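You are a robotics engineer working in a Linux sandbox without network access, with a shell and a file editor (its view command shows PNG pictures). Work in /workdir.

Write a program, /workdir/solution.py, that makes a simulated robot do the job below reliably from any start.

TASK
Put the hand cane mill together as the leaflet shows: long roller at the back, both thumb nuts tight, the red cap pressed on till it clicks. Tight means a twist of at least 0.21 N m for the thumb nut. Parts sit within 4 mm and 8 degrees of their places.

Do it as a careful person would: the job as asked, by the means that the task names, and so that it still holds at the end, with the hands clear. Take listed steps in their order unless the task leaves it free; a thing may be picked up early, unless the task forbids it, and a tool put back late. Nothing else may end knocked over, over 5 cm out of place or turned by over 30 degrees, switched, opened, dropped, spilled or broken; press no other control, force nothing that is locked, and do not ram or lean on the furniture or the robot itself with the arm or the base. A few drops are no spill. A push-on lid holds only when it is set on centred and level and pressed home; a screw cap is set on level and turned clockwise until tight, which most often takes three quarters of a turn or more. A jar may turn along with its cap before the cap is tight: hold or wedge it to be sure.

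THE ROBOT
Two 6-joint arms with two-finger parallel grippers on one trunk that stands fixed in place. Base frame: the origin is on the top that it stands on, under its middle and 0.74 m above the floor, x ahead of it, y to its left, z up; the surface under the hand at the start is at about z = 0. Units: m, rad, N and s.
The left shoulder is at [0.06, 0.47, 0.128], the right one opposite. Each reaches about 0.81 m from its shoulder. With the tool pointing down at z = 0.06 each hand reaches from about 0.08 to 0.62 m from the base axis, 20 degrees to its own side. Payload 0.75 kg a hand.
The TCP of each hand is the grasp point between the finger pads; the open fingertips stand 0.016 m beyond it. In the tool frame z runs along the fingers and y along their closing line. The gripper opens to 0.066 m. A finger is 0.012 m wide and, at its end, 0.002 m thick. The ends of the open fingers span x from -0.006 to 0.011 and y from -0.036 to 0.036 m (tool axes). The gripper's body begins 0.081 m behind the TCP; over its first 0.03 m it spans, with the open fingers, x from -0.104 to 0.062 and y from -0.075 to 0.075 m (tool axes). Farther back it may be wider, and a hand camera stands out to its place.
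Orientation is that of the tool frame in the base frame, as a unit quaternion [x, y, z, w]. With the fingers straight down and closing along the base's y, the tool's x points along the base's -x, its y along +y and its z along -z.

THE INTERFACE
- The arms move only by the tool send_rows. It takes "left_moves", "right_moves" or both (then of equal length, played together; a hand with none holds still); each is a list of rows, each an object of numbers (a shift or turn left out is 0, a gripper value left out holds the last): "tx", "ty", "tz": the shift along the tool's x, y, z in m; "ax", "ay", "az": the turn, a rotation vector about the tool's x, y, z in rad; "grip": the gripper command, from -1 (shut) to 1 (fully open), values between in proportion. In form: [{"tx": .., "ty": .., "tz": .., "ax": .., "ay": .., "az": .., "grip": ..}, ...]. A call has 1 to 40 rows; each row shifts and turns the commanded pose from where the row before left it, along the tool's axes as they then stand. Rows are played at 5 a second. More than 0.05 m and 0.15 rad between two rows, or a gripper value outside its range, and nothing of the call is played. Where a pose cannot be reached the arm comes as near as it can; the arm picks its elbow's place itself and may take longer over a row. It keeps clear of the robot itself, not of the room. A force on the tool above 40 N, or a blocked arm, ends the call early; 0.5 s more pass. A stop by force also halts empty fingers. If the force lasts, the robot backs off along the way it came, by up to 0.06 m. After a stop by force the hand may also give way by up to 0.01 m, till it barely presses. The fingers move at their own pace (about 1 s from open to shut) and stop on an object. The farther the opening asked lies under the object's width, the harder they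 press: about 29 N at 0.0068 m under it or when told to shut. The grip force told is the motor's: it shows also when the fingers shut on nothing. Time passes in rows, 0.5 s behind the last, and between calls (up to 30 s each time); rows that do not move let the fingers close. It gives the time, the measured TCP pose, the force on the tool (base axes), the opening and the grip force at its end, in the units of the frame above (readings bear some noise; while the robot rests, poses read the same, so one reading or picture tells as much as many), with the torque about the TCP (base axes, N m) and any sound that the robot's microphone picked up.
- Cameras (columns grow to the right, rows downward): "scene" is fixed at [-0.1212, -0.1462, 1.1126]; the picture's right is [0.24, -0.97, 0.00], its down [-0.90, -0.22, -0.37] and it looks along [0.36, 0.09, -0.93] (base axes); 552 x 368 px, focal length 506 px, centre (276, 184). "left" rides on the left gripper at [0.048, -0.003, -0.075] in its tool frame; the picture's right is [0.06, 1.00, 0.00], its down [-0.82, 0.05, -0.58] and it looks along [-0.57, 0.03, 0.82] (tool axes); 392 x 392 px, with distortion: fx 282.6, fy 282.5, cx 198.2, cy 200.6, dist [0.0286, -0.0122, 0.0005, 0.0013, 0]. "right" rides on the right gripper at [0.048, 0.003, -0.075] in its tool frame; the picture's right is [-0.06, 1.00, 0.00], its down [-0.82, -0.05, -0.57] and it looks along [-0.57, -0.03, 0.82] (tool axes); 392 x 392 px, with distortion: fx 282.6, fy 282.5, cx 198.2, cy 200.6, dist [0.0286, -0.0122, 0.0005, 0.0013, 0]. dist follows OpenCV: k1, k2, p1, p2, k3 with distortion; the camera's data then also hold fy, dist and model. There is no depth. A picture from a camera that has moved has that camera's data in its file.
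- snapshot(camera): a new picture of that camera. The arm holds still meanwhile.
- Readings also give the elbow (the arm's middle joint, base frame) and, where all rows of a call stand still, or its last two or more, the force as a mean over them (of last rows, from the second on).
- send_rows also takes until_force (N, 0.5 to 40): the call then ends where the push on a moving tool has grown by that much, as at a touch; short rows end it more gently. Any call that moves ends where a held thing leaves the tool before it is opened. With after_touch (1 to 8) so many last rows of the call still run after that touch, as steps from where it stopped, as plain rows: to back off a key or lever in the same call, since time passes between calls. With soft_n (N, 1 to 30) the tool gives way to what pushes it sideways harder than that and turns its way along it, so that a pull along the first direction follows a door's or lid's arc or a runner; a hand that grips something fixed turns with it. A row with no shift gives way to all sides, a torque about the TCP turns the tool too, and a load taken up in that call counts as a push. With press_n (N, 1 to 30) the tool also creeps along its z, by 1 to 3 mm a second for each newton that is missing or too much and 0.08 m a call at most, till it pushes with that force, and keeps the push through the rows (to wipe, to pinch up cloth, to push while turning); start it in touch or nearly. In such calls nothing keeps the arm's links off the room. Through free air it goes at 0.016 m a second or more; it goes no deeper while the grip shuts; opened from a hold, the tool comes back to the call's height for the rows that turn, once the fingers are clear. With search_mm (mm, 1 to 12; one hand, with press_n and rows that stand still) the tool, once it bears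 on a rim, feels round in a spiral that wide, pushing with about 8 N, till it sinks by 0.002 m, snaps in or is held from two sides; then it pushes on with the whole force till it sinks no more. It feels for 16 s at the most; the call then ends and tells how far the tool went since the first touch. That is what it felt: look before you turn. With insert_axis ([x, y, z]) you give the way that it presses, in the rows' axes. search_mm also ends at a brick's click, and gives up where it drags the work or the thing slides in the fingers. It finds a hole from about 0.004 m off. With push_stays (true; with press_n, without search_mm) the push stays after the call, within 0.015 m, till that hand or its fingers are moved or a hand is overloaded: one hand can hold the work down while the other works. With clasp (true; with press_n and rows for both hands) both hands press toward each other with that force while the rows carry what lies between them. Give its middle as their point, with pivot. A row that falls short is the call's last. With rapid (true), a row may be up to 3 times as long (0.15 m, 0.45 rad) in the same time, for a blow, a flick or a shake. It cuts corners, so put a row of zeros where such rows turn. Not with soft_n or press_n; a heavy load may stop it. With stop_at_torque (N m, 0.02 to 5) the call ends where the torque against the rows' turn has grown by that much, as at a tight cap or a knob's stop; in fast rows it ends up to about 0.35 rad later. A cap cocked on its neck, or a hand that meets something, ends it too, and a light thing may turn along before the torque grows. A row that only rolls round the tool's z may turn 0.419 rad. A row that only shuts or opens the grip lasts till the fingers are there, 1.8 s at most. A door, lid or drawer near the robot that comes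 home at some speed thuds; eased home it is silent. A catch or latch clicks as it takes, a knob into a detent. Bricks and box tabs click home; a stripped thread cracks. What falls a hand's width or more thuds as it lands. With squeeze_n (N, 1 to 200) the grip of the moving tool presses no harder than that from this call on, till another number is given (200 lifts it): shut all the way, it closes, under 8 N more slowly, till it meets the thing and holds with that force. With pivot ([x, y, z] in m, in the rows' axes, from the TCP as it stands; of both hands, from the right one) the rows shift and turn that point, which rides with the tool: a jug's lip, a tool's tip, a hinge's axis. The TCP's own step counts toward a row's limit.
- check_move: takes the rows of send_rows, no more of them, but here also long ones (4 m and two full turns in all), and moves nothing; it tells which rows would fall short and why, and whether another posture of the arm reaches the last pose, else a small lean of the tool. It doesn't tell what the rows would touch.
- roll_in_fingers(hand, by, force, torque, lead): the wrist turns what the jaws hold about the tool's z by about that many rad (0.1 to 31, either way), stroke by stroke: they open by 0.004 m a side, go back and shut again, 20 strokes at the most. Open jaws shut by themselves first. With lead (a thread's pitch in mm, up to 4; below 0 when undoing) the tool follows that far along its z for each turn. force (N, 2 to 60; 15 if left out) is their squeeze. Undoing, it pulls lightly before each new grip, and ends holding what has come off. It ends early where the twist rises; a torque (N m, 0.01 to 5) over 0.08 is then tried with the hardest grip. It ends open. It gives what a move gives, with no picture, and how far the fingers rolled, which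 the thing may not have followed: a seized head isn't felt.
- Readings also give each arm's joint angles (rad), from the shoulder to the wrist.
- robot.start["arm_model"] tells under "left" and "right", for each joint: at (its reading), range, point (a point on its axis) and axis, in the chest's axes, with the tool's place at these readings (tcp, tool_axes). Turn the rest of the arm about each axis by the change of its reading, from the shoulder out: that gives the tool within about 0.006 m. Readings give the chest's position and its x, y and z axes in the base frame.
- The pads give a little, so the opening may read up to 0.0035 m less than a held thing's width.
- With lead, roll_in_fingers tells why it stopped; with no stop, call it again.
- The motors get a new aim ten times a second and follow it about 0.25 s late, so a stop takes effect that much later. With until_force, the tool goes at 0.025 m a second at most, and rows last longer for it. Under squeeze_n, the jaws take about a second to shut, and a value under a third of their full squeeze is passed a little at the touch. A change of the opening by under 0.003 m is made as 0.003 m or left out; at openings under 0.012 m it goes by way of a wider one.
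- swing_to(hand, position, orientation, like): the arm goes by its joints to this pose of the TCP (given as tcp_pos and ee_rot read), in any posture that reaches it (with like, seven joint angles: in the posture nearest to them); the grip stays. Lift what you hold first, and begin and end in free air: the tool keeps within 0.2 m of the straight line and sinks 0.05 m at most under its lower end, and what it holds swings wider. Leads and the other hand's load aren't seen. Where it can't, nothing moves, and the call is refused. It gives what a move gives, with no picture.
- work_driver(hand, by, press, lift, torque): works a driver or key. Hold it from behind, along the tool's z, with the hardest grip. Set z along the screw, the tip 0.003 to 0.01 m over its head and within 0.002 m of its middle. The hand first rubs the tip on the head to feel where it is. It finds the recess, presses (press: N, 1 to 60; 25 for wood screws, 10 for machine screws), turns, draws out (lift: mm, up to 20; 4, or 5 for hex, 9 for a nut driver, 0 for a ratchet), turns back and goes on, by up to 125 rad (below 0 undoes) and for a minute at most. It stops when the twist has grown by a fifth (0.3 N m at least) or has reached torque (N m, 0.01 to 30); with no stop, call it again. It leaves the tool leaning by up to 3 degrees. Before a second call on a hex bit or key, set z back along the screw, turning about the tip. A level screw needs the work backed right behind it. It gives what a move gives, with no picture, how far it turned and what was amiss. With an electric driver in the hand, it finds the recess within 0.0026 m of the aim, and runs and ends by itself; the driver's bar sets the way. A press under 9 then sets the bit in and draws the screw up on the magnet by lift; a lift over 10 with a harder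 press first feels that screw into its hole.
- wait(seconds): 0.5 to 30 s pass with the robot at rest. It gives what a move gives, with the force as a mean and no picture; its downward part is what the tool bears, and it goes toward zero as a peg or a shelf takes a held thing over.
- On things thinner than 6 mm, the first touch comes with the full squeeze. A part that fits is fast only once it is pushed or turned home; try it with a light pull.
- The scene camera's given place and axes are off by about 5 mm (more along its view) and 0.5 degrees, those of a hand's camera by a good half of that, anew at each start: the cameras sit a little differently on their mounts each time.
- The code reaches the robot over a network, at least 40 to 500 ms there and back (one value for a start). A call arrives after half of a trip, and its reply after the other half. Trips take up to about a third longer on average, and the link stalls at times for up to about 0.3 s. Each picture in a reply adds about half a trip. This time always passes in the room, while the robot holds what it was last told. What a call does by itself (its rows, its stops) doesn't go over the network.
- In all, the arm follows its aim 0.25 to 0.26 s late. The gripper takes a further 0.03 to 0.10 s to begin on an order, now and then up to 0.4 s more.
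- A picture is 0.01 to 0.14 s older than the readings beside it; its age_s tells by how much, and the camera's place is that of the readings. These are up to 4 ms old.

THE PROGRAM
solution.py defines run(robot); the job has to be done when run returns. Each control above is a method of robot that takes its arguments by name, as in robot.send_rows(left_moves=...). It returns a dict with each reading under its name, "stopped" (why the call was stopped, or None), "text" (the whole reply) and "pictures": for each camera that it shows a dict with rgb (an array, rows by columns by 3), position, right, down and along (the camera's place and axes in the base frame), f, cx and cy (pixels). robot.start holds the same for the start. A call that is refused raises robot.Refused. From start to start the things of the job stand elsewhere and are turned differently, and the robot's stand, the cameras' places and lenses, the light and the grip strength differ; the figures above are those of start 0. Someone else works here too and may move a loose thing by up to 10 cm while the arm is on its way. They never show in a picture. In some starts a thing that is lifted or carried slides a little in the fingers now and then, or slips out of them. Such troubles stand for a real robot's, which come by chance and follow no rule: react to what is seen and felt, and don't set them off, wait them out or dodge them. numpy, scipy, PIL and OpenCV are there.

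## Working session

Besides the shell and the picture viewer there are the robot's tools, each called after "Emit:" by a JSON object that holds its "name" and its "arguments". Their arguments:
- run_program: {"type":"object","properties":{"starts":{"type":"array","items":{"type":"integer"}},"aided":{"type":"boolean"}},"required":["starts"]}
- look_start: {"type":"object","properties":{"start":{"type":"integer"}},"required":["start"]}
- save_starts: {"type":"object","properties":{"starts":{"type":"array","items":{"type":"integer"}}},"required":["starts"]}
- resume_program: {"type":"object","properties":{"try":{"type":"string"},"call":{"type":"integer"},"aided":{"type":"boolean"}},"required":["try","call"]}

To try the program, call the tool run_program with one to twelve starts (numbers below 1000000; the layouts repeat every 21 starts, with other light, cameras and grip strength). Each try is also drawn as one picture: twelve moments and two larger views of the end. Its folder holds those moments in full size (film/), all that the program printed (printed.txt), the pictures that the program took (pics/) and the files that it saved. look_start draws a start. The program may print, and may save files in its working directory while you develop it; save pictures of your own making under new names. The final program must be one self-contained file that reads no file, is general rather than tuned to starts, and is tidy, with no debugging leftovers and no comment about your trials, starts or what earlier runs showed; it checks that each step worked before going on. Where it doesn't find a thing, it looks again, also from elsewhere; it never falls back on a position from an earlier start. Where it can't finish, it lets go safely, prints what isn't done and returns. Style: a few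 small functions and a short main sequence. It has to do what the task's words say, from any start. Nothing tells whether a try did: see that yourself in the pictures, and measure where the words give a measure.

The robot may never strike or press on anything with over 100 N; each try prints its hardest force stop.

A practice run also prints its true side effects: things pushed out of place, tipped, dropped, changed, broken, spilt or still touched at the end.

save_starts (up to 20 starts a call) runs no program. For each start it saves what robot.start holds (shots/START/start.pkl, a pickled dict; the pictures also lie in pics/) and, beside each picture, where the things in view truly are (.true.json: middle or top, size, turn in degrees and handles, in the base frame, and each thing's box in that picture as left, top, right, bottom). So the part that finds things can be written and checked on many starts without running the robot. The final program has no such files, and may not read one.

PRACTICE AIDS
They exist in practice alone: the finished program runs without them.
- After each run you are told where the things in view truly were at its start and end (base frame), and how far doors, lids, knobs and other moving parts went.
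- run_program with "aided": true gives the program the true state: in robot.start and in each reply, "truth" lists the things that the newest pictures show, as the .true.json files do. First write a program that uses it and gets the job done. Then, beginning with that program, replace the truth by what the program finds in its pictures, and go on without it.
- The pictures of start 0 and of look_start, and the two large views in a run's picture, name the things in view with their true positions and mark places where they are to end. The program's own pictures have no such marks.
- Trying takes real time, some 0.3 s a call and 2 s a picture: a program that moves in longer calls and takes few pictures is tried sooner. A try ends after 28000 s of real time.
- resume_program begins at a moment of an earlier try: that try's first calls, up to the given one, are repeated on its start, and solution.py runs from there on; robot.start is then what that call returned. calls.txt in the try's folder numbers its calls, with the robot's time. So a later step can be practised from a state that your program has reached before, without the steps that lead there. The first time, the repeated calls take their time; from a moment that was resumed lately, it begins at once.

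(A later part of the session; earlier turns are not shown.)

View /workdir/runs/043_start70/film.png

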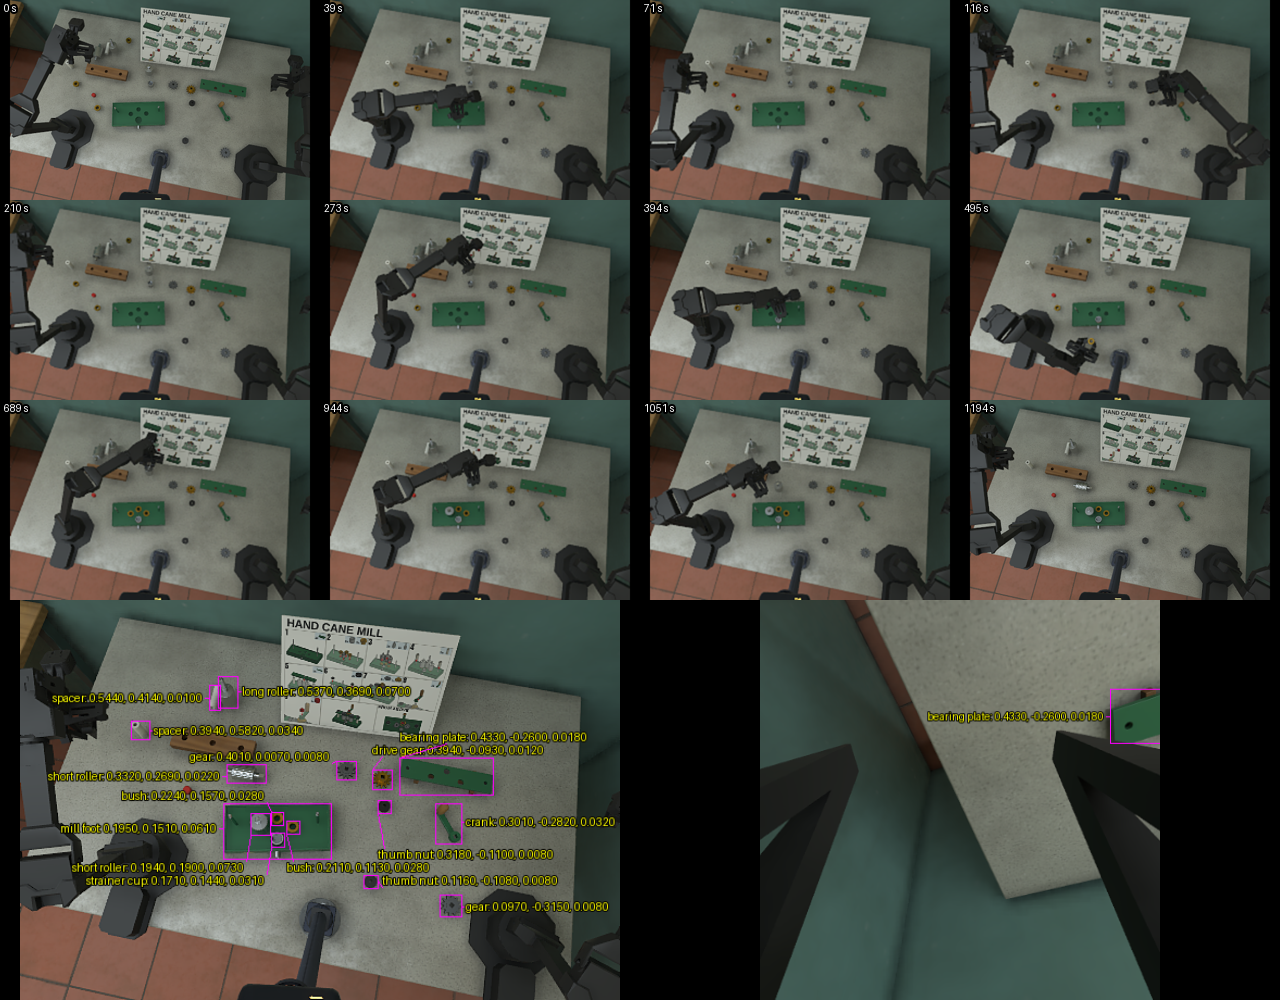

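```bash
cd /workdir; ls src dev; wc -l src/*; cat src/j_hands.py
```

```text
dev:
M.pkl
__pycache__
allcal.py
an1.py
an10.py
an11.py
an12.py
an13.py
an14.py
an15.py
an2.py
an20.py
an21.py
an22.py
an23.py
an3.py
an30.py
an4.py
an40.py
an41.py
an42.py
an43.py
an5.py
an6.py
an7.py
an8.py
an9.py
base.py
br.py
build.py
capcal.py
chk.pkl
cl.py
cmp.py
d.sh
dims.py
dry.py
dry2.py
dry3.py
dry4.py
dry5.py
e2.py
ed.py
exp_bush.py
exp_nut.py
exp_plate.py
fing.pkl
footcal.py
footcal2.py
footcal3.py
fr.py
grips.py
jt.py
jt2.py
kin.py
l.sh
lay.py
lib.py
lib_old.py
m1.py
m2.py
m3.py
meas.py
mont.py
piv.py
piv2.py
piv3.py
piv4.py
plantest.py
plot.py
proto.py
proto2.py
rec.py
resume.txt
s.sh
s2_bush.pkl
s2_cal.pkl
s2_plate.pkl
s2_roll.pkl
s2_spacer.pkl
sq.py
steps.txt
stiff.py
stub.sh
studs.py
sv.py
t1.py
t10.py
t11.py
t12.py
t13.py
t14.py
t15.py
t16.py
t17.py
t18.py
t19.py
t2.py
t20.py
t21.py
t22.py
t23.py
t3.py
t30.py
t4.py
t5.py
t6.py
t7.py
t8.py
t9.py
tt.py
vis.py

src:
a_geometry.py
b_shapes.py
c_parts.py
d_vision.py
e_arm.py
f_bench.py
g_finding.py
h_explore.py
i_plan.py
j_hands.py
k_job.py
    83 src/a_geometry.py
   166 src/b_shapes.py
    90 src/c_parts.py
   184 src/d_vision.py
   219 src/e_arm.py
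   188 src/f_bench.py
   192 src/g_finding.py
   178 src/h_explore.py
   135 src/i_plan.py
   313 src/j_hands.py
   277 src/k_job.py
  2025 total


# ---------------------------------------------------------------- looking closely

def square_hole(top):
    return Shape(rod((13, 0), (13, top), cue=UNSEEN), rod((1, 0), (1, 1)), marks=[(square(10.5, top), DARK)])


def square_end(top):
    corners = [(np.array([corner, corner * [1, 1, 0] + [0, 0, 88]]), ANY) for corner in square(10, top - 1)]
    return Shape(Solid(np.r_[square(9.9, 87), square(9.9, top - 1), square(8, top)]), marks=[(square(9, top), ANY), *corners])


# The turns to try, as step and end in degrees: first for a part's outline, then for its square alone.
UNSURE_TURNS = {'plate': (180, 360), 'gear': (10, 30), 'drive gear': (10, 30)}
SQUARES = {'gear': (square_hole(15), 30), 'drive gear': (square_hole(24), 30),
           'short roller': (square_end(104), 5), 'long roller': (square_end(128.5), 5)}
SLIDES = np.array([nudge((x, 0, z, 0, swing * DEG, 0)) for x in range(-5, 6) for z in np.arange(-4.5, 17, 1.5)
                   for swing in np.arange(-6, 6.1, 1.5)])


def sight(bench, arm, thing, span, sigma):
    """Corrects a loose thing's pose from a new picture; the first one also settles which way it is turned."""
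    view, screens, unsure = arm.look(), bench.standing(thing), not (thing.known or thing.swings)
    guesses = turns(thing.pose, *UNSURE_TURNS[thing.name]) if unsure and thing.name in UNSURE_TURNS else [thing.pose]
    found = max((refit(view, thing.shape, guess, span, sigma, screens) for guess in guesses), key=lambda found: found.quality)
    log('SIGHT', thing.name, round(found.quality, 2), found.count, found.pose[:3, 3] - thing.pose[:3, 3])
    if found.quality < (0.3 if thing.name in ROLLERS else 0.36):
        thing.give_up()
    thing.pose, thing.known = found.pose, True
    if unsure and thing.name in SQUARES:
        shape, step = SQUARES[thing.name]
        log('SQUARE', np.array([evidence([view], shape, pose, screens) for pose in turns(thing.pose, step, 90)]).round(1))
        thing.pose = max(turns(thing.pose, step, 90), key=lambda pose: evidence([view], shape, pose, screens))


def check_load(bench, arm, view):
    """Corrects where the thing sits in the fingers, in which it may slide and swing. False if that doesn't show."""
    thing, pad, screens = arm.held, arm.pose @ frame(PAD), bench.standing()
    if not arm.holding:
        raise Trouble('the %s left the fingers' % thing.name)

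    def refine(guess, swing=0):
        start = pad @ frame(turn=(0, swing * DEG, 0)) @ inv(pad) @ guess
        return fit([view], thing.shape, guess, (1.2, .3, 1.2, .01, .1 if arm.bumped else .03, .03), pad, start, (4, 3, 2, 2), screens)

    def merit(other):
        change = gap(pad, other.pose @ inv(found.pose) @ pad)
        return other.quality - 0.003 * norm(change[:3]) - 0.005 * min(30, norm(change[3:]) / DEG)

    found = refine(arm.pose @ arm.first_grasp)
    if arm.bumped:
        other = max((refine(arm.pose @ arm.first_grasp, swing) for swing in (-7, 7)), key=merit)
        found = other if other.quality > found.quality + 0.03 else found
    for good, swings in ((0.6, range(-26, 27, 13)), (0.45, range(-91, 92, 13))):
        if found.quality < good:
            hinges = [pad @ frame(turn=(0, swing * DEG, 0)) for swing in swings]
            other = max((refine(guess) for hinge in hinges for guess in search(
                view, thing.shape, hinge @ inv(pad) @ arm.load, hinge @ SLIDES @ inv(hinge), 3, screens)), key=merit)
            log('  alt', round(found.quality, 2), round(other.quality, 2), gap(pad, other.pose @ inv(found.pose) @ pad) / UNITS)
            if merit(other) > found.quality + 0.06:
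                found, arm.first_grasp = other, inv(arm.pose) @ other.pose
    log('LOAD', thing.name, round(found.quality, 2), gap(pad, found.pose @ inv(arm.load) @ pad) / UNITS, round(arm.width, 1))
    arm.grasp = inv(arm.pose) @ found.pose
    return found.quality > 0.38


def check_mill(bench, arm, view, span):
    """Corrects where the mill stands, if enough of it shows."""
    screens = [(thing.shape, arm.load if thing is arm.held else thing.pose) for thing in bench.things
               if not thing.fitted and thing is not bench.foot]
    found = refit(view, bench.mill(), bench.foot.pose, span, (2, 2, 1.5, .008, .008, .008), screens)
    log('MILL', round(found.quality, 2), found.count, gap(bench.foot.pose, found.pose) / UNITS)
    if found.count > 80:
        if found.quality < 0.3:
            bench.foot.give_up()
        bench.move_mill(found.pose)


def astray(arm, seat):
    """How far the load is from a seat, along the base's axes."""
    return (arm.load - seat)[:3, 3]


def watch(bench, arm, place, span=10):
    """Looks at the load and at the mill, and tells how far the load is from its place."""
    view = arm.look()
    check_mill(bench, arm, view, span)
    shown, end = check_load(bench, arm, view), bench.foot.pose @ place @ inv(arm.grasp)
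    log('SEEN', gap(bench.foot.pose @ place, arm.load) / UNITS)
    if not (shown and arm.reaches(end) and clearance(arm.bodies(arm.solve(end))[:3], bench.standing() + FIXTURES) > -2):
        raise Trouble('the %s has shifted too far in the fingers' % arm.held.name)
    return astray(arm, bench.foot.pose @ place)


# ---------------------------------------------------------------- taking

def approach(bench, plan, goal):
    """Brings an open hand over the thing, and plans anew if that turns out to stand otherwise than was thought."""
    for _ in range(4):
        arm, thing = plan.arm, plan.thing
        log('PLAN', thing.name, arm.side, round(plan.cost, 1), 'lean', round(180 - tilt_of(plan.grasp) / DEG), thing.middle)
        before = thing.pose
        bench.park(bench.other(arm))
        arm.grip(opening(thing, 34))
        bench.travel(arm, above(thing.pose @ plan.grip, 50))
        sight(bench, arm, thing, 25, (6, 6, 1.5, .012, .012, .1))
        if norm(thing.pose[:3, 3] - before[:3, 3]) < 10 and norm(gap(before, thing.pose)[3:]) < 5 * DEG:
            return plan
        plan = plan_move(bench, thing, goal)
        if not plan.arm:
            break
    raise Trouble('no way to take the %s to its place' % thing.name)


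def close_on(bench, plan):
    """Lowers the fingers round the thing, checking where it is on the way, and shuts them."""
    arm, thing = plan.arm, plan.thing
    arm.grip(opening(thing, 14))
    clear = min(40, thing.top - apply(thing.pose @ plan.grip, PAD)[2] + 11)
    for height, pace, sigma in ((clear, 10, 2), (0, 4, 1)):
        arm.move(above(thing.pose @ plan.grip, height), pace)
        sight(bench, arm, thing, 8, (sigma, sigma, 1.2, .007, .007, .04))
    for tries_left in (2, 1, 0):
        miss = gap(frame(PAD), inv(arm.pose) @ thing.pose @ plan.grip @ frame(PAD))
        if norm(miss[:3]) < 1.3 or not tries_left:
            break
        arm.move(thing.pose @ plan.grip, 2)
    log('miss', miss / UNITS)
    if norm(miss[:3]) > 4.5:
        raise Trouble('the fingers do not get round the %s' % thing.name)
    miss *= [1, 0, 1, 0, 1, not thing.hold.flats]
    arm.held, arm.grasp = thing, frame(PAD) @ nudge(miss) @ frame(-PAD) @ plan.grasp
    arm.first_grasp, arm.bumped = arm.grasp, False
    arm.grip(0)


def lift_clear(bench, arm):
    """Raises the hand straight up till its load is well free of everything, or as far as it can go."""
    free = next((rise for rise in range(0, 150, 10)
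                 if clearance([(arm.held.shape, above(arm.load, rise))], bench.standing()) > 0), 0)
    goal = next(filter(arm.reaches, (above(arm.pose, rise) for rise in range(free + 35, 0, -5))), None)
    if goal is not None:
        arm.move(goal, 6, free=False)


def take(bench, plan, goal):
    """Picks a thing up; a roller that lies swings upright between the fingers. Returns the plan that was followed."""
    plan = approach(bench, plan, goal)
    arm, thing = plan.arm, plan.thing
    close_on(bench, plan)
    if thing.swings:
        arc = [hinged(thing, plan.grasp, part) for part in np.linspace(0, 1, 10)]
        arm.grip(0, newtons=6)
        arm.follow([angles for a, b in zip(arc, arc[1:]) for angles in arm.line(b, a)], 5, free=False)
        arm.grip(0)
    lift_clear(bench, arm)
    check_load(bench, arm, arm.look())
    if thing.name in ROLLERS and arm.width > thing.hold.width + 1:
        raise Trouble('the fingers hold the roller by its corners')
    return plan


# ---------------------------------------------------------------- placing

STIRS = 1.2, 1.8, 2.4, 3
PECKS = np.r_[np.zeros((2, 2)), circle(1.5, 0, sides=4)[[0, 2, 1, 3], :2]]


def steered(arm, shift, turn):
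    """The tool's pose once the wrist alone, whose joints stick least, has shifted the load sideways and turned it."""
    wrist = apply(arm.pose, -LINKS[5])
    x, y, z = arm.load[:3, 3] - wrist
    return frame(wrist, ((turn * x - shift[1]) / z, (shift[0] + turn * y) / z, turn)) @ frame(-wrist) @ arm.pose


def hover(arm, pose):
    """Brings the load to a pose from a little over it, so that the joints are set for going on down."""
    goal = pose @ inv(arm.grasp)
    arm.follow(arm.line(above(goal, 2.5)) + arm.line(goal, above(goal, 2.5)), 3, not arm.bumped)


def sink(arm, seat, step, steer):
    """Lowers the load by a step, steering it over the seat if asked to. Tells by how much it fell short."""
    miss = astray(arm, seat)[:2]
    goal = steered(arm, -0.7 * miss * (norm(miss) > 0.6), 0.7 * yaw_of(seat @ inv(arm.load))) if steer else arm.pose
    arm.creep([above(goal, -step)], 3)
    return (arm.pose - goal)[2, 3] + step


def stir(arm, radius):
    """Moves the load round a small circle, twisting it to and fro."""
    ring, twist = circle(radius, 0, sides=8)[:, :2], min(0.03, 0.6 / arm.held.shape.radius) * 2 / radius
    arm.creep([steered(arm, (x, y), twist * x * y) for x, y in (*ring, ring[0], (0, 0))], 1.3)
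    arm.bumped = True


def lower(arm, seat, ledges, depth, end=-6, mouth=np.inf):
    """Lowers the load to a height over its seat; False if it comes to stand before that.

    Down to the mouth it is steered. Near ledges and under depth it goes in short steps; over depth it is stirred where it catches.
    """
    lag, ease, stirs, caught = 0, np.inf, 0, np.inf
    while (height := astray(arm, seat)[2]) > end:
        log('  at', astray(arm, seat), 'F', arm.force, 'strain', round(arm.force[2] - ease + lag, 1), round(lag, 1), true_of(arm))
        if arm.force[2] - ease + lag < (5.5 if height > depth else 9):
            step = np.clip(height - max([depth] + [ledge + 2.5 for ledge in ledges if ledge < height + 3.5]), 1.1, 8)
            lag = max(0, lag + sink(arm, seat, step, height > mouth - 1.5))
            if ease == np.inf or step > 3 and lag < 2:
                lag, ease = 0, arm.force[2]
            continue
        stirs, caught = stirs * (height > caught - 3), height
        if height < depth or stirs == len(STIRS):
            return False
        stir(arm, STIRS[stirs])
        log('  stirred', STIRS[stirs])
        lag, stirs = 0, stirs + 1
    return True


def insert(bench, arm, place, ledges, depth=4):
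    """Works the load down to within depth of its place on the foot, or till it clicks; the last ledge is the mouth."""
    at, clicks = np.array([0, 0, ledges[0]]), arm.clicks
    for aside in PECKS:
        aimed, guided = frame((*aside, 0)) @ place, at[2] + 9 < ledges[-1]
        hover(arm, frame(at * [guided, guided, 1] + [0, 0, 7]) @ bench.foot.pose @ aimed)
        if lower(arm, bench.foot.pose @ aimed, ledges, depth, ledges[-1] + 4, ledges[-1]):
            watch(bench, arm, place)
            lower(arm, bench.foot.pose @ aimed, ledges, depth, mouth=ledges[-1])
        at = watch(bench, arm, place)
        log('PECK', arm.held.name, aside, 'IN' if at[2] < depth else 'stuck', at, true_of(arm))
        if at[2] < depth or arm.clicks > clicks:
            return
    raise Trouble('the %s does not go in' % arm.held.name)


def let_go(arm):
    """Opens the fingers and draws them up past the thing, which it returns."""
    thing, pose = arm.held, arm.load
    arm.grip(opening(thing, 8))
    thing.pose, thing.known, arm.held = pose, False, None
    arm.move(above(arm.pose, min(45, thing.top - arm.lowest + 15)), 5, free=False)
    return thing


def set_down(bench, arm, seat):
    """Puts the load on the table."""
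    bench.travel(arm, above(seat, 16) @ inv(arm.grasp))
    check_load(bench, arm, arm.look())
    arm.move(above(seat, 9) @ inv(arm.grasp), 3)
    lower(arm, seat, [], 12, mouth=3)
    thing = let_go(arm)
    sight(bench, arm, thing, 15, (3, 3, 2, .02, .02, .05))


def put_aside(bench, arm):
    """Sets the load down on the free spot that is easiest to get to: upright if it can, else as it hangs."""
    lift_clear(bench, arm)
    check_load(bench, arm, arm.look())
    thing, obstacles, spots = arm.held, bench.standing() + FIXTURES, free_spots(bench, arm.held)[:20]
    for attitude in (np.eye(4), arm.load):
        seats = [resting(thing.shape, spin(turn * DEG) @ attitude, spot) for spot in spots for turn in range(0, 360, 30)]
        plan = cheapest(Plan(effort(arm, [above(seat, 7) @ inv(arm.grasp)], 40, opening(thing, 8), obstacles), seat=seat)
                        for seat in roomy(bench, thing, seats))
        if plan.cost < np.inf:
            bench.park(bench.other(arm))
            return set_down(bench, arm, plan.seat)
    raise Trouble('no room to put the %s down' % thing.name)


def shift(bench, thing, goal):
    """Moves a loose thing to a goal on the table."""
    log('SHIFT', thing.name, thing.middle)
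    plan = plan_move(bench, thing, goal)
    if not plan.arm:
        raise Trouble('no way to move the %s' % thing.name)
    plan = take(bench, plan, goal)
    set_down(bench, plan.arm, plan.seat)


def make_room(bench, thing):
    """Moves the neighbour that is most in the way of taking a thing, if there is one; True if so."""
    neighbours = [other for other in bench.loose() if other is not thing and norm(other.middle - thing.middle) < 150]
    costs = [cheapest(takings(bench, thing, other)).cost for other in neighbours]
    if not neighbours or min(costs) + 6 >= cheapest(takings(bench, thing)).cost:
        return False
    neighbour = neighbours[np.argmin(costs)]
    shift(bench, neighbour, on_table(bench, [spot for spot in free_spots(bench, neighbour) if norm(spot - thing.middle) > 130][:6]))
    return True


def hand_over(bench, thing, goal, limit):
    """Stands a thing where it is easier to take on, or first lays it down where it can be stood up; True if it can."""
    spots = free_spots(bench, thing)
    stop = stopover(bench, thing, [on_table(bench, [spot]) for spot in spots[:12]], goal, limit - 3)
    if not stop and limit == np.inf and (thing.upturned or thing.lying and not thing.swings):
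        stops = [on_its_side(bench, spot, turn * DEG) for spot in spots[:5] for turn in range(0, 360, 45)]
        stop = stopover(bench, thing, stops, on_table(bench, spots[:3]), limit)
    if stop:
        shift(bench, thing, stop)
    return bool(stop)


def fetch(bench, things, goal):
    """Takes the handiest of some things, after moving it or a neighbour if that is needed. Returns the plan."""
    for _ in range(5):
        plan = cheapest(plan_move(bench, thing, goal) for thing in things)
        if plan.cost < 20 or not (make_room(bench, plan.thing) or hand_over(bench, plan.thing, goal, plan.cost)):
            if plan.arm:
                return take(bench, plan, goal)
            break
    plan.thing.lost = True
    raise Trouble('no way to take the %s to its place' % plan.thing.name)
```

```bash
cd /workdir; cat runs/043_start70/printed.txt; ls runs/043_start70 | head; grep -n "SQUARES" -r src
```

```text
Trouble with the bush: the bush has shifted too far in the fingers.
Trouble with the short roller: the fingers hold the roller by its corners.
Trouble with the short roller: the fingers hold the roller by its corners.
Trouble with the short roller: the fingers hold the roller by its corners.
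Trouble with the short roller: the fingers hold the roller by its corners.
Trouble with the short roller: the fingers hold the roller by its corners.
Trouble with the short roller: the fingers hold the roller by its corners.
Trouble with the short roller: the left arm stopped short.
Trouble with the short roller: the fingers hold the roller by its corners.
Stopped: the short roller is not in its place. Not done: short roller, long roller, spacer, plate, nut, drive gear, gear, crank, cap.
calls.txt
film
film.png
pics
printed.txt
solution.py
src/j_hands.py:16:SQUARES = {'gear': (square_hole(15), 30), 'drive gear': (square_hole(24), 30),
src/j_hands.py:31:    if unsure and thing.name in SQUARES:
src/j_hands.py:32:        shape, step = SQUARES[thing.name]
```

```bash
cd /workdir; cat src/c_parts.py src/k_job.py
```

```text
# ---------------------------------------------------------------- the mill's parts

FLOOR = 30
BEARINGS = [(0, 22.6), (-39.85, -0.45), (39.85, -0.45)]
STUDS = [(-105.3, 11.25), (105.3, 11.25)]
CUP_SEAT = (0, -33)
PLATE_Y = 11.4


def roller(top, *extra):
    return Shape(rod((6.5, 0), (7.5, 1), (7.5, 17)), rod((21.3, 17), (22, 17.7), (22, 73.7), (21.3, 74.4)),
                 rod((7.5, 74.4), (7.5, 88.6)), Solid(np.r_[square(9.9, 88.6), square(9.9, top - 1), square(8, top)]), *extra,
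                 marks=[(circle(21.3, 74.4), ANY), (circle(21.3, 17), ANY)])


def gear(top):
    flank = [(18, 2.7), (20.5, 2.6), (23, 2.1), (25.9, 0.8)]
    tooth = [(r, -w, 11.8) for r, w in flank] + [(r, w, 11.8) for r, w in flank[::-1]]
    teeth = np.vstack([apply(spin(k * 30 * DEG), tooth) for k in range(12)])
    blades = [box((18, 25.5), (-0.8, 0.8), (0, 11.8), UNSEEN).moved(spin(k * 30 * DEG)) for k in range(12)]
    return Shape(rod((18, 0), (18, 11.8), cue=UNSEEN), rod((13, 11.8), (13, top)), *blades,
                 marks=[(teeth, ANY), (square(10.5, top), DARK)], under=[(teeth * [1, 1, 0], ANY), (square(10.5, 0), DARK)])


SHAPES = {
    'foot': Shape(box((-134.9, 134.9), (-60.9, 60.9), (3.6, FLOOR), UNSEEN),
                  *[box((-134.9, 134.9), (y * 56.2, y * 60.9), (FLOOR, 35), UNSEEN) for y in (-1, 1)],
                  *[box((x * 130.2, x * 134.9), (-60.9, 60.9), (FLOOR, 35), UNSEEN) for x in (-1, 1)],
                  *[rod((3.9, FLOOR), (3.9, 120), (2.9, 121), at=stud) for stud in STUDS],
                  skins=[box((-134.9, 134.9), (-60.9, 60.9), (3.6, 35), GREEN)],
                  marks=[(circle(11.3, FLOOR, *at), DARK) for at in BEARINGS]
                  + [(circle(17.2, FLOOR, *CUP_SEAT), DARK)]),
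    'bush': Shape(rod((10.2, 0), (11, .8), (11, 13.5), cue=BRASS), rod((16, 13.5), (16, 21.9), (15.4, 22.5), cue=BRASS),
                  marks=[(circle(9.2, 22.5), ANY), (circle(15.7, 22.3), ANY)], under=[(circle(8, 0), ANY)]),
    'cup': Shape(rod((14, 0), (16, 2), (16, 29.3), (15.3, 30)), marks=[(circle(12.9, 30), DARK)]),
    'short roller': roller(104),
    'long roller': roller(128.5, rod((3.4, 128.5), (3.4, 137.7), (1.8, 140))),
    'spacer': Shape(rod((11, 0), (11, 69)), marks=[(circle(11, 69), LIGHT), (circle(5, 69), DARK)],
                    under=[(circle(11, 0), ANY), (circle(5, 0), DARK)]),
    'plate': Shape(box((-123, 123), (-27, 27), (0, 8), GREEN),
                   marks=[(circle(8.1, 8, x, y - PLATE_Y), ANY) for x, y in BEARINGS]
                   + [(circle(4.5, 8, x, y - PLATE_Y), ANY) for x, y in STUDS]),
    'nut': Shape(rod((11, 0), (11, 6), cue=DARK), rod((15.9, 6), (15.9, 16), cue=DARK),
                 marks=[(circle(4, 16), DARK), (circle(15.8, 16), DARK)], under=[(circle(4, 0), DARK)]),
    'gear': gear(15),
    'drive gear': gear(24),
    'crank': Shape(rod((14, 0), (14, 16), cue=GREEN), box((-7.5, 7.5), (0, 86), (0, 6.5), GREEN),
                   rod((7.3, 6.5), (10.8, 14), (10.8, 58), (7.9, 63), at=(0, 76.5), cue=BRASS),
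                   marks=[(square(10.4, 16), DARK)]),
    'cap': Shape(rod((10.85, 0), (10.85, 13.5), (8.1, 17), cue=RED), under=[(circle(3.6, 0), DARK)]),
    'rack': Shape(box((-118, 118), (-29, 29), (0, 19), BRASS), marks=[(circle(8.6, 19, x), DARK) for x in (-82, 0, 82)]),
    'plate rest': Shape(box((-95, 95), (-38, 38), (0, 8))),
    'leaflet': Shape(Solid([(x, y, z) for x, z in ((0, 0), (140, 275), (170, 0)) for y in (-210, 210)], UNSEEN),
                     marks=[(np.array([(-1, 210, 0), (-1, -210, 0), (139, -210, 275), (139, 210, 275)]), ANY)]),
    'wall': Shape(box((0, 100), (-800, 800), (0, 600))),
    'unexplored': Shape(box((-100, 800), (-800, 800), (0, 135)), box((540, 800), (-800, 800), (135, 600))),
}

# How a part is held: its width there, how far down the fingertips go, the hand's headings, and whether on flats.
Hold = namedtuple('Hold', 'width tips headings flats', defaults=(range(0, 360, 15), False))
HOLDS = {'cup': Hold(32, 19), 'bush': Hold(32, 16), 'spacer': Hold(22, 48), 'nut': Hold(32, 6), 'cap': Hold(22, 4),
         'short roller': Hold(10, 90, (0, 180, 90, 270), True), 'long roller': Hold(10, 108, (0, 180, 90, 270), True),
         'plate': Hold(54, 1, (0, 180), True), 'gear': Hold(52, 2.5, range(0, 360, 30)), 'drive gear': Hold(26, 14.5),
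         'crank': Hold(28, 9.5, (0, 180, 15, 195, -15, 165, 30, 210, -30, 150))}
UPTURNED_HOLDS = {'cup': Hold(32, 19), 'bush': Hold(32, 1.5), 'nut': Hold(32, 2), 'cap': Hold(22, 6),
                  'gear': Hold(52, 5, range(0, 360, 30)), 'drive gear': Hold(52, 14, range(0, 360, 30))}
ROLLERS = 'short roller', 'long roller'

# How a thing is found: how many there are, its tint, the height that it stands at, and its turns in degrees.
Kind = namedtuple('Kind', 'count tint height turns')
ROUND, ANY_TURN = [0], np.arange(0, 360, 7.5)
KINDS = {'leaflet': Kind(1, ANY, 0, range(-30, 31, 4)), 'foot': Kind(1, GREEN, 0, ANY_TURN),
         'plate': Kind(1, GREEN, 14, ANY_TURN), 'rack': Kind(1, BRASS, 0, ANY_TURN[:24]),
         'crank': Kind(1, GREEN, 0, ANY_TURN), 'drive gear': Kind(1, BRASS, 0, [0, 10, 20]),
         'bush': Kind(3, BRASS, 0, ROUND), 'cap': Kind(1, RED, 0, ROUND), 'nut': Kind(2, ANY, 0, ROUND),
         'gear': Kind(2, ANY, 0, [0, 10, 20]), 'cup': Kind(1, ANY, 0, ROUND), 'spacer': Kind(2, ANY, 0, ROUND),
         'long roller': Kind(1, ANY, 0, ROUND), 'short roller': Kind(2, ANY, 0, ROUND)}
MAY_LIE = {'spacer'}, {*ROLLERS}
RACK_FLOOR = 7

# The tilts, in degrees, at which a thing may come to rest after a fall, and the heights of the mill's flat tops.
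FALLEN = {**dict.fromkeys(UPTURNED_HOLDS, (0, 90, 180)), **dict.fromkeys(('spacer', *ROLLERS), (0, 90)),
          'bush': (0, 69, 90, 180), 'crank': (0, 90, -90)}
DECKS = FLOOR, 107

# A roller's flutes help to tell it from other things, though not to fix its place.
FLUTES = [(np.array([point, point + [0, 0, 45]]), ANY) for point in circle(22.1, 23, sides=8)]
LOOKS = SHAPES | {name: Shape(*SHAPES[name].solids, marks=SHAPES[name].marks + FLUTES) for name in ROLLERS}


# ---------------------------------------------------------------- putting parts on

THREAD_PITCH = 1.25
FREE_RUN = 31
TIGHT = 0.36
JOURNALS = 10.6
ROCKS = [(0, 0), (-3, 1), (-3, -1), (3, 1), (3, -1), (0, 1.5), (0, -1.5)]


def leave(bench, arm, place, proud=0):
    """Lets the load go, and checks that it sits in its place, or at most so much over it."""
    thing = let_go(arm)
    view = arm.look()
    check_mill(bench, arm, view, 10)
    seat = above(bench.foot.pose @ place, proud / 2)
    found = refit(view, thing.shape, seat, 8, (1.5, 1.5, 2 + proud / 2, .02, .02, .06), bench.standing(thing))
    thing.pose, miss = found.pose, gap(seat, found.pose)
    log('RESULT', thing.name, round(found.quality, 2), miss / UNITS, tr(thing.name))
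    if found.quality < 0.25 or norm(miss[:3]) > 3.5 + proud / 2 or norm(miss[3:5]) > (5 + proud) * DEG:
        raise Trouble('the %s does not sit in its place' % thing.name)
    return thing


def slip_on(bench, arm, place, ledges):
    insert(bench, arm, place, ledges)
    return leave(bench, arm, place)


def rock_on(bench, arm, place, ledges):
    """Lowers the plate over the studs; where it catches on the three journals, tilts it to meet them one by one."""
    insert(bench, arm, place, ledges, depth=JOURNALS + 5)
    for rock in ROCKS * 3:
        seat = bench.foot.pose @ place
        low, high = np.sort(apply(inv(seat) @ arm.load, [(x, 0, 0) for x, _ in STUDS])[:, 2])
        if high < 4:
            return leave(bench, arm, place)
        log('ROCK', rock, round(low, 1), round(high, 1), tr('short roller'), tr('long roller'))
        seat, height = (seat @ frame(turn=np.radians([*rock, 0])), JOURNALS + 4) if low > 4 else (seat, min(high, JOURNALS + 4))
        hover(arm, frame((*astray(arm, seat)[:2], height)) @ seat)
        lower(arm, seat, [JOURNALS, 6], 1.8)
        watch(bench, arm, place)
    raise Trouble('the plate does not go down')


def wrist_range(bench, arm):
    """The wrist's angles between which the hand can roll where it is."""
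    obstacles = bench.obstacles(arm)

    def free(angle):
        angles = np.r_[arm.joints[:5], angle]
        return clearance(arm.bodies(angles, opening(arm.held, 11))[:1], obstacles) > 2 and arm.base_room(angles) > 0

    return [[arm.angles[5], *itertools.takewhile(free, np.linspace(arm.angles[5], end, 30))][-1] for end in (-2.75, 2.75)]


def grip_anew(arm, axis, angle, squeeze=8):
    """Lets the nut go, brings the tool back onto its axis and the wrist to an angle, and holds the nut again."""
    arm.grip(opening(arm.held, 11))
    arm.send([axis @ spin(yaw_of(inv(axis) @ arm.aim))])
    arm.roll(angle - arm.angles[5], 0.41)
    arm.grip(opening(arm.held, -squeeze))
    if arm.width < opening(arm.held, -3.6):
        raise Trouble('the nut left the fingers')


def tighten(arm):
    """Turns on in small steps till the twist is well over what is asked for; False if it stays low."""
    arm.grip(0)
    twists, width = [], arm.width
    while len(twists) < 14 and max(twists, default=0) < TIGHT and arm.width > width - 2:
        arm.roll(0.05, 0.1)
        twists.append(arm.twist)
    log('TIGHTEN', np.array(twists), width, arm.width)
    return np.mean(sorted(twists)[-2:]) > TIGHT - 0.07


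def screw_on(bench, arm, place, ledges):
    """Sets a nut on its stud, runs it down in strokes of the wrist, slowly toward the end, and tightens it."""
    insert(bench, arm, place, ledges, depth=11.5)
    (first, last), turned = wrist_range(bench, arm), 0
    log('RANGE', first, last)
    arm.rezero()
    axis = arm.aim @ frame((0, 0, 3))
    arm.send([axis])
    while turned < 2 * FREE_RUN and last - first > 1:
        before, (most, step) = arm.angles[5], (FREE_RUN - turned, 0.41) if turned < FREE_RUN - 1 else (3.8, 0.1)
        free = arm.roll(min(last - before, most), step, stop_at_torque=0.15)
        stroke = arm.angles[5] - before
        turned, axis = turned + stroke, axis @ frame((0, 0, stroke * THREAD_PITCH / (2 * np.pi)))
        log('  stroke', round(turned, 1), free, arm.twist, arm.force, (arm.pose - bench.foot.pose @ place)[:3, 3], arm.width, tr('nut'))
        grip_anew(arm, axis, first, 4 if turned < FREE_RUN - 1 else 8)
        if free and turned < FREE_RUN + 12:
            continue
        if tighten(arm):
            break
        grip_anew(arm, axis, first)
    else:
        let_go(arm)
        raise Lost('a nut does not get tight')
    if turned < FREE_RUN / 2:
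        print('A nut is tight before it is down on the plate.')
    return let_go(arm)


def plan_press(bench, thing, top):
    """The handiest arm and tool pose for putting the ends of the shut fingers on a point of a thing."""
    obstacles = bench.standing(thing) + FIXTURES
    poses = [frame(top) @ tool_axes(heading * DEG, lean) @ frame((-3.2 - 4 * np.sign(lean), 0, -FINGER[0][4]))
             for heading in range(0, 360, 15) for lean in LEANS]
    return min(itertools.product(bench.arms, poses), key=lambda pair: effort(pair[0], [pair[1]], 22, 0, obstacles))


def press_on(bench, arm, place, ledges):
    """Sets the cap on its pin, and presses on it with shut fingers till it clicks."""
    clicks = sum(arm.clicks for arm in bench.arms)
    insert(bench, arm, place, ledges, depth=6.5)
    cap = leave(bench, arm, place, proud=5)
    arm, pose = plan_press(bench, cap, apply(bench.foot.pose @ place, (0, 0, cap.shape.height + 2)))
    touch = inv(bench.foot.pose) @ pose
    bench.park(bench.other(arm))
    arm.grip(0)
    bench.travel(arm, above(pose, 20))
    for newtons in (18, 24, 28, 30):
        check_mill(bench, arm, arm.look(), 20)
        arm.move(above(bench.foot.pose @ touch, 9), 4)
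        arm.move(bench.foot.pose @ touch, 2, free=False)
        arm.press(newtons)
        arm.move(above(arm.pose, 22), 4, free=False)
        log('  cap', tr('cap'))
        if sum(arm.clicks for arm in bench.arms) > clicks:
            return cap
    raise Trouble('the cap does not click')


# ---------------------------------------------------------------- the job

# Where a kind of part goes on the foot, the heights over that at which it may catch, its turns, and how it is put on.
Step = namedtuple('Step', 'name spots height ledges turns put', defaults=(None, slip_on))
STEPS = [Step('cup', [CUP_SEAT], 16, [14]),
         Step('bush', BEARINGS, 16.5, [13.5]),
         Step('short roller', BEARINGS[1:], 21, [57.4, 18], range(15, 360, 30)),
         Step('long roller', BEARINGS[:1], 21, [57.4, 18], range(0, 360, 90)),
         Step('spacer', STUDS, 30, [91]),
         Step('plate', [(0, PLATE_Y)], 99, [62, 50.5, 26, 22], [0], rock_on),
         Step('nut', STUDS, 107, [14], put=screw_on),
         Step('drive gear', BEARINGS[:1], 109.7, [51.3, 39.8], range(0, 360, 90)),
         Step('gear', BEARINGS[1:], 109.7, [15.3], range(15, 360, 30)),
         Step('crank', BEARINGS[:1], 133.7, [27.3, 15.8], [0]),
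         Step('cap', BEARINGS[:1], 150, [12.5], put=press_on)]


def fitted_at(bench, names, place):
    """The part with one of the names that has been put on the foot over or under a place, if any."""
    return next((thing for thing in bench.things if thing.fitted and thing.name in names
                 and norm((inv(bench.foot.pose) @ thing.pose - place)[:2, 3]) < 10), None)


def empty_places(bench, step):
    places = [frame((*spot, step.height)) for spot in step.spots]
    return [place for place in places if not fitted_at(bench, [step.name], place)]


def seats_for(bench, step, thing):
    """The poses that a thing may take on the mill; a gear's square hole has to match its roller's square."""
    for place in empty_places(bench, step):
        base = bench.foot.pose @ place
        for seat in [base @ spin(turn * DEG) for turn in step.turns] if step.turns else upright(thing, base):
            if step.name != 'gear' or abs(wrap(yaw_of(inv(fitted_at(bench, ROLLERS, place).pose) @ seat), np.pi / 2)) < 15 * DEG:
                yield seat


def outlook(bench, arm, goal):
    """The pose, level with a goal and as near to it as can be, from which the mill shows well past the load."""
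    back, mill, obstacles = unit(goal[:3, 0] * [1, 1, 0]), bench.mill(), bench.obstacles(arm)

    def merit(pose):
        if pose is not goal and not (arm.reaches(pose, 0.03) and clearance(arm.bodies(arm.solve(pose)), obstacles) > 8):
            return -np.inf
        view = arm.view(bench.robot.start['pictures'][arm.side], pose)
        return min(250, len(view.edges(mill, bench.foot.pose, [(arm.held.shape, pose @ arm.grasp)])[0])) - norm(pose - goal)

    shifts = [*np.outer((-70, -40, 40, 70, 100, 130), back), *np.outer((-70, -45, 45, 70), np.cross(back, (0, 0, 1)))]
    return max([goal] + [frame(shift) @ goal for shift in shifts], key=merit)


def carry_over(bench, arm, place, rise):
    """Brings the load over its place, by way of a pose from which the mill shows if it doesn't from there."""
    goal = above(bench.foot.pose @ place, rise) @ inv(arm.grasp)
    stop = outlook(bench, arm, goal)
    if stop is not goal:
        log('OUTLOOK', (stop - goal)[:2, 3])
        bench.travel(arm, stop)
        watch(bench, arm, place, 20)
    bench.travel(arm, above(bench.foot.pose @ place, rise) @ inv(arm.grasp))
    watch(bench, arm, place, 20)


def fit_part(bench, step):
    """Puts one part of a step on the mill; one that is on the foot but not in its place comes first."""
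    things = bench.loose(step.name)
    amiss = [thing for thing in things if bench.foot.shape.distance(apply(inv(bench.foot.pose), [thing.middle]) * [1, 1, 0])[0] < 5]
    plan = fetch(bench, amiss or things, Goal(partial(seats_for, bench, step), step.ledges[0] + 15, step.put is screw_on))
    arm, place = plan.arm, inv(bench.foot.pose) @ plan.seat
    carry_over(bench, arm, place, step.ledges[0] + 12)
    thing = step.put(bench, arm, place, step.ledges)
    thing.pose, thing.fitted = bench.foot.pose @ place, True


def recover(bench):
    """Finds what has been lost, and empties the hands."""
    for arm in bench.arms:
        if arm.held:
            arm.grip(0)
        if arm.held and not arm.holding:
            arm.held.pose, arm.held.lost = frame(arm.load[:3, 3] * [1, 1, 0]), True
            arm.held = None
            bench.lift(arm, 165)
            arm.grip(OPEN)
    for thing in [thing for thing in bench.things if thing.lost]:
        look_again(bench, thing)
    for arm in bench.arms:
        if arm.held:
            put_aside(bench, arm)


def carry_out(bench, step):
    """Puts all parts of a step on the mill; after trouble it starts afresh, and rather in another posture."""
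    for arm in bench.arms:
        arm.mishaps.clear()
    for _ in range(len(step.spots) + 7):
        try:
            recover(bench)
            log('=====', step.name, checkpoint(bench))
            fit_part(bench, step)
        except (Trouble, bench.robot.Refused) as trouble:
            print('Trouble with the %s: %s.' % (step.name, trouble))
            log('TROUBLE', trouble)
            for arm in bench.arms:
                arm.mishaps.append(arm.pose)
        if not empty_places(bench, step):
            return
    raise Lost('the %s is not in its place' % step.name)


def release(arm):
    """Lowers the load till it stands on whatever is under it, and lets it go."""
    seat = resting(arm.held.shape, arm.load, apply(arm.load, arm.held.shape.core) * [1, 1, 0])
    with suppress(Trouble):
        lower(arm, seat, [], np.inf)
    let_go(arm)


def withdraw(bench):
    """Sets down what a hand still holds, and takes both hands clear."""
    for arm in bench.arms:
        for action in (partial(put_aside, bench), release):
            with suppress(Trouble, bench.robot.Refused):
                if arm.held:
                    action(arm)
    for arm in bench.arms:
        with suppress(Trouble, bench.robot.Refused):
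            bench.park(arm)


def run(robot):
    bench, steps = Bench(robot), list(STEPS)
    try:
        explore(bench)
        while steps:
            carry_out(bench, steps[0])
            steps.pop(0)
        print('The mill is put together.')
    except (Lost, Trouble, robot.Refused) as trouble:
        print('Stopped: %s. Not done: %s.' % (trouble, ', '.join(step.name for step in steps)))
    withdraw(bench)
```

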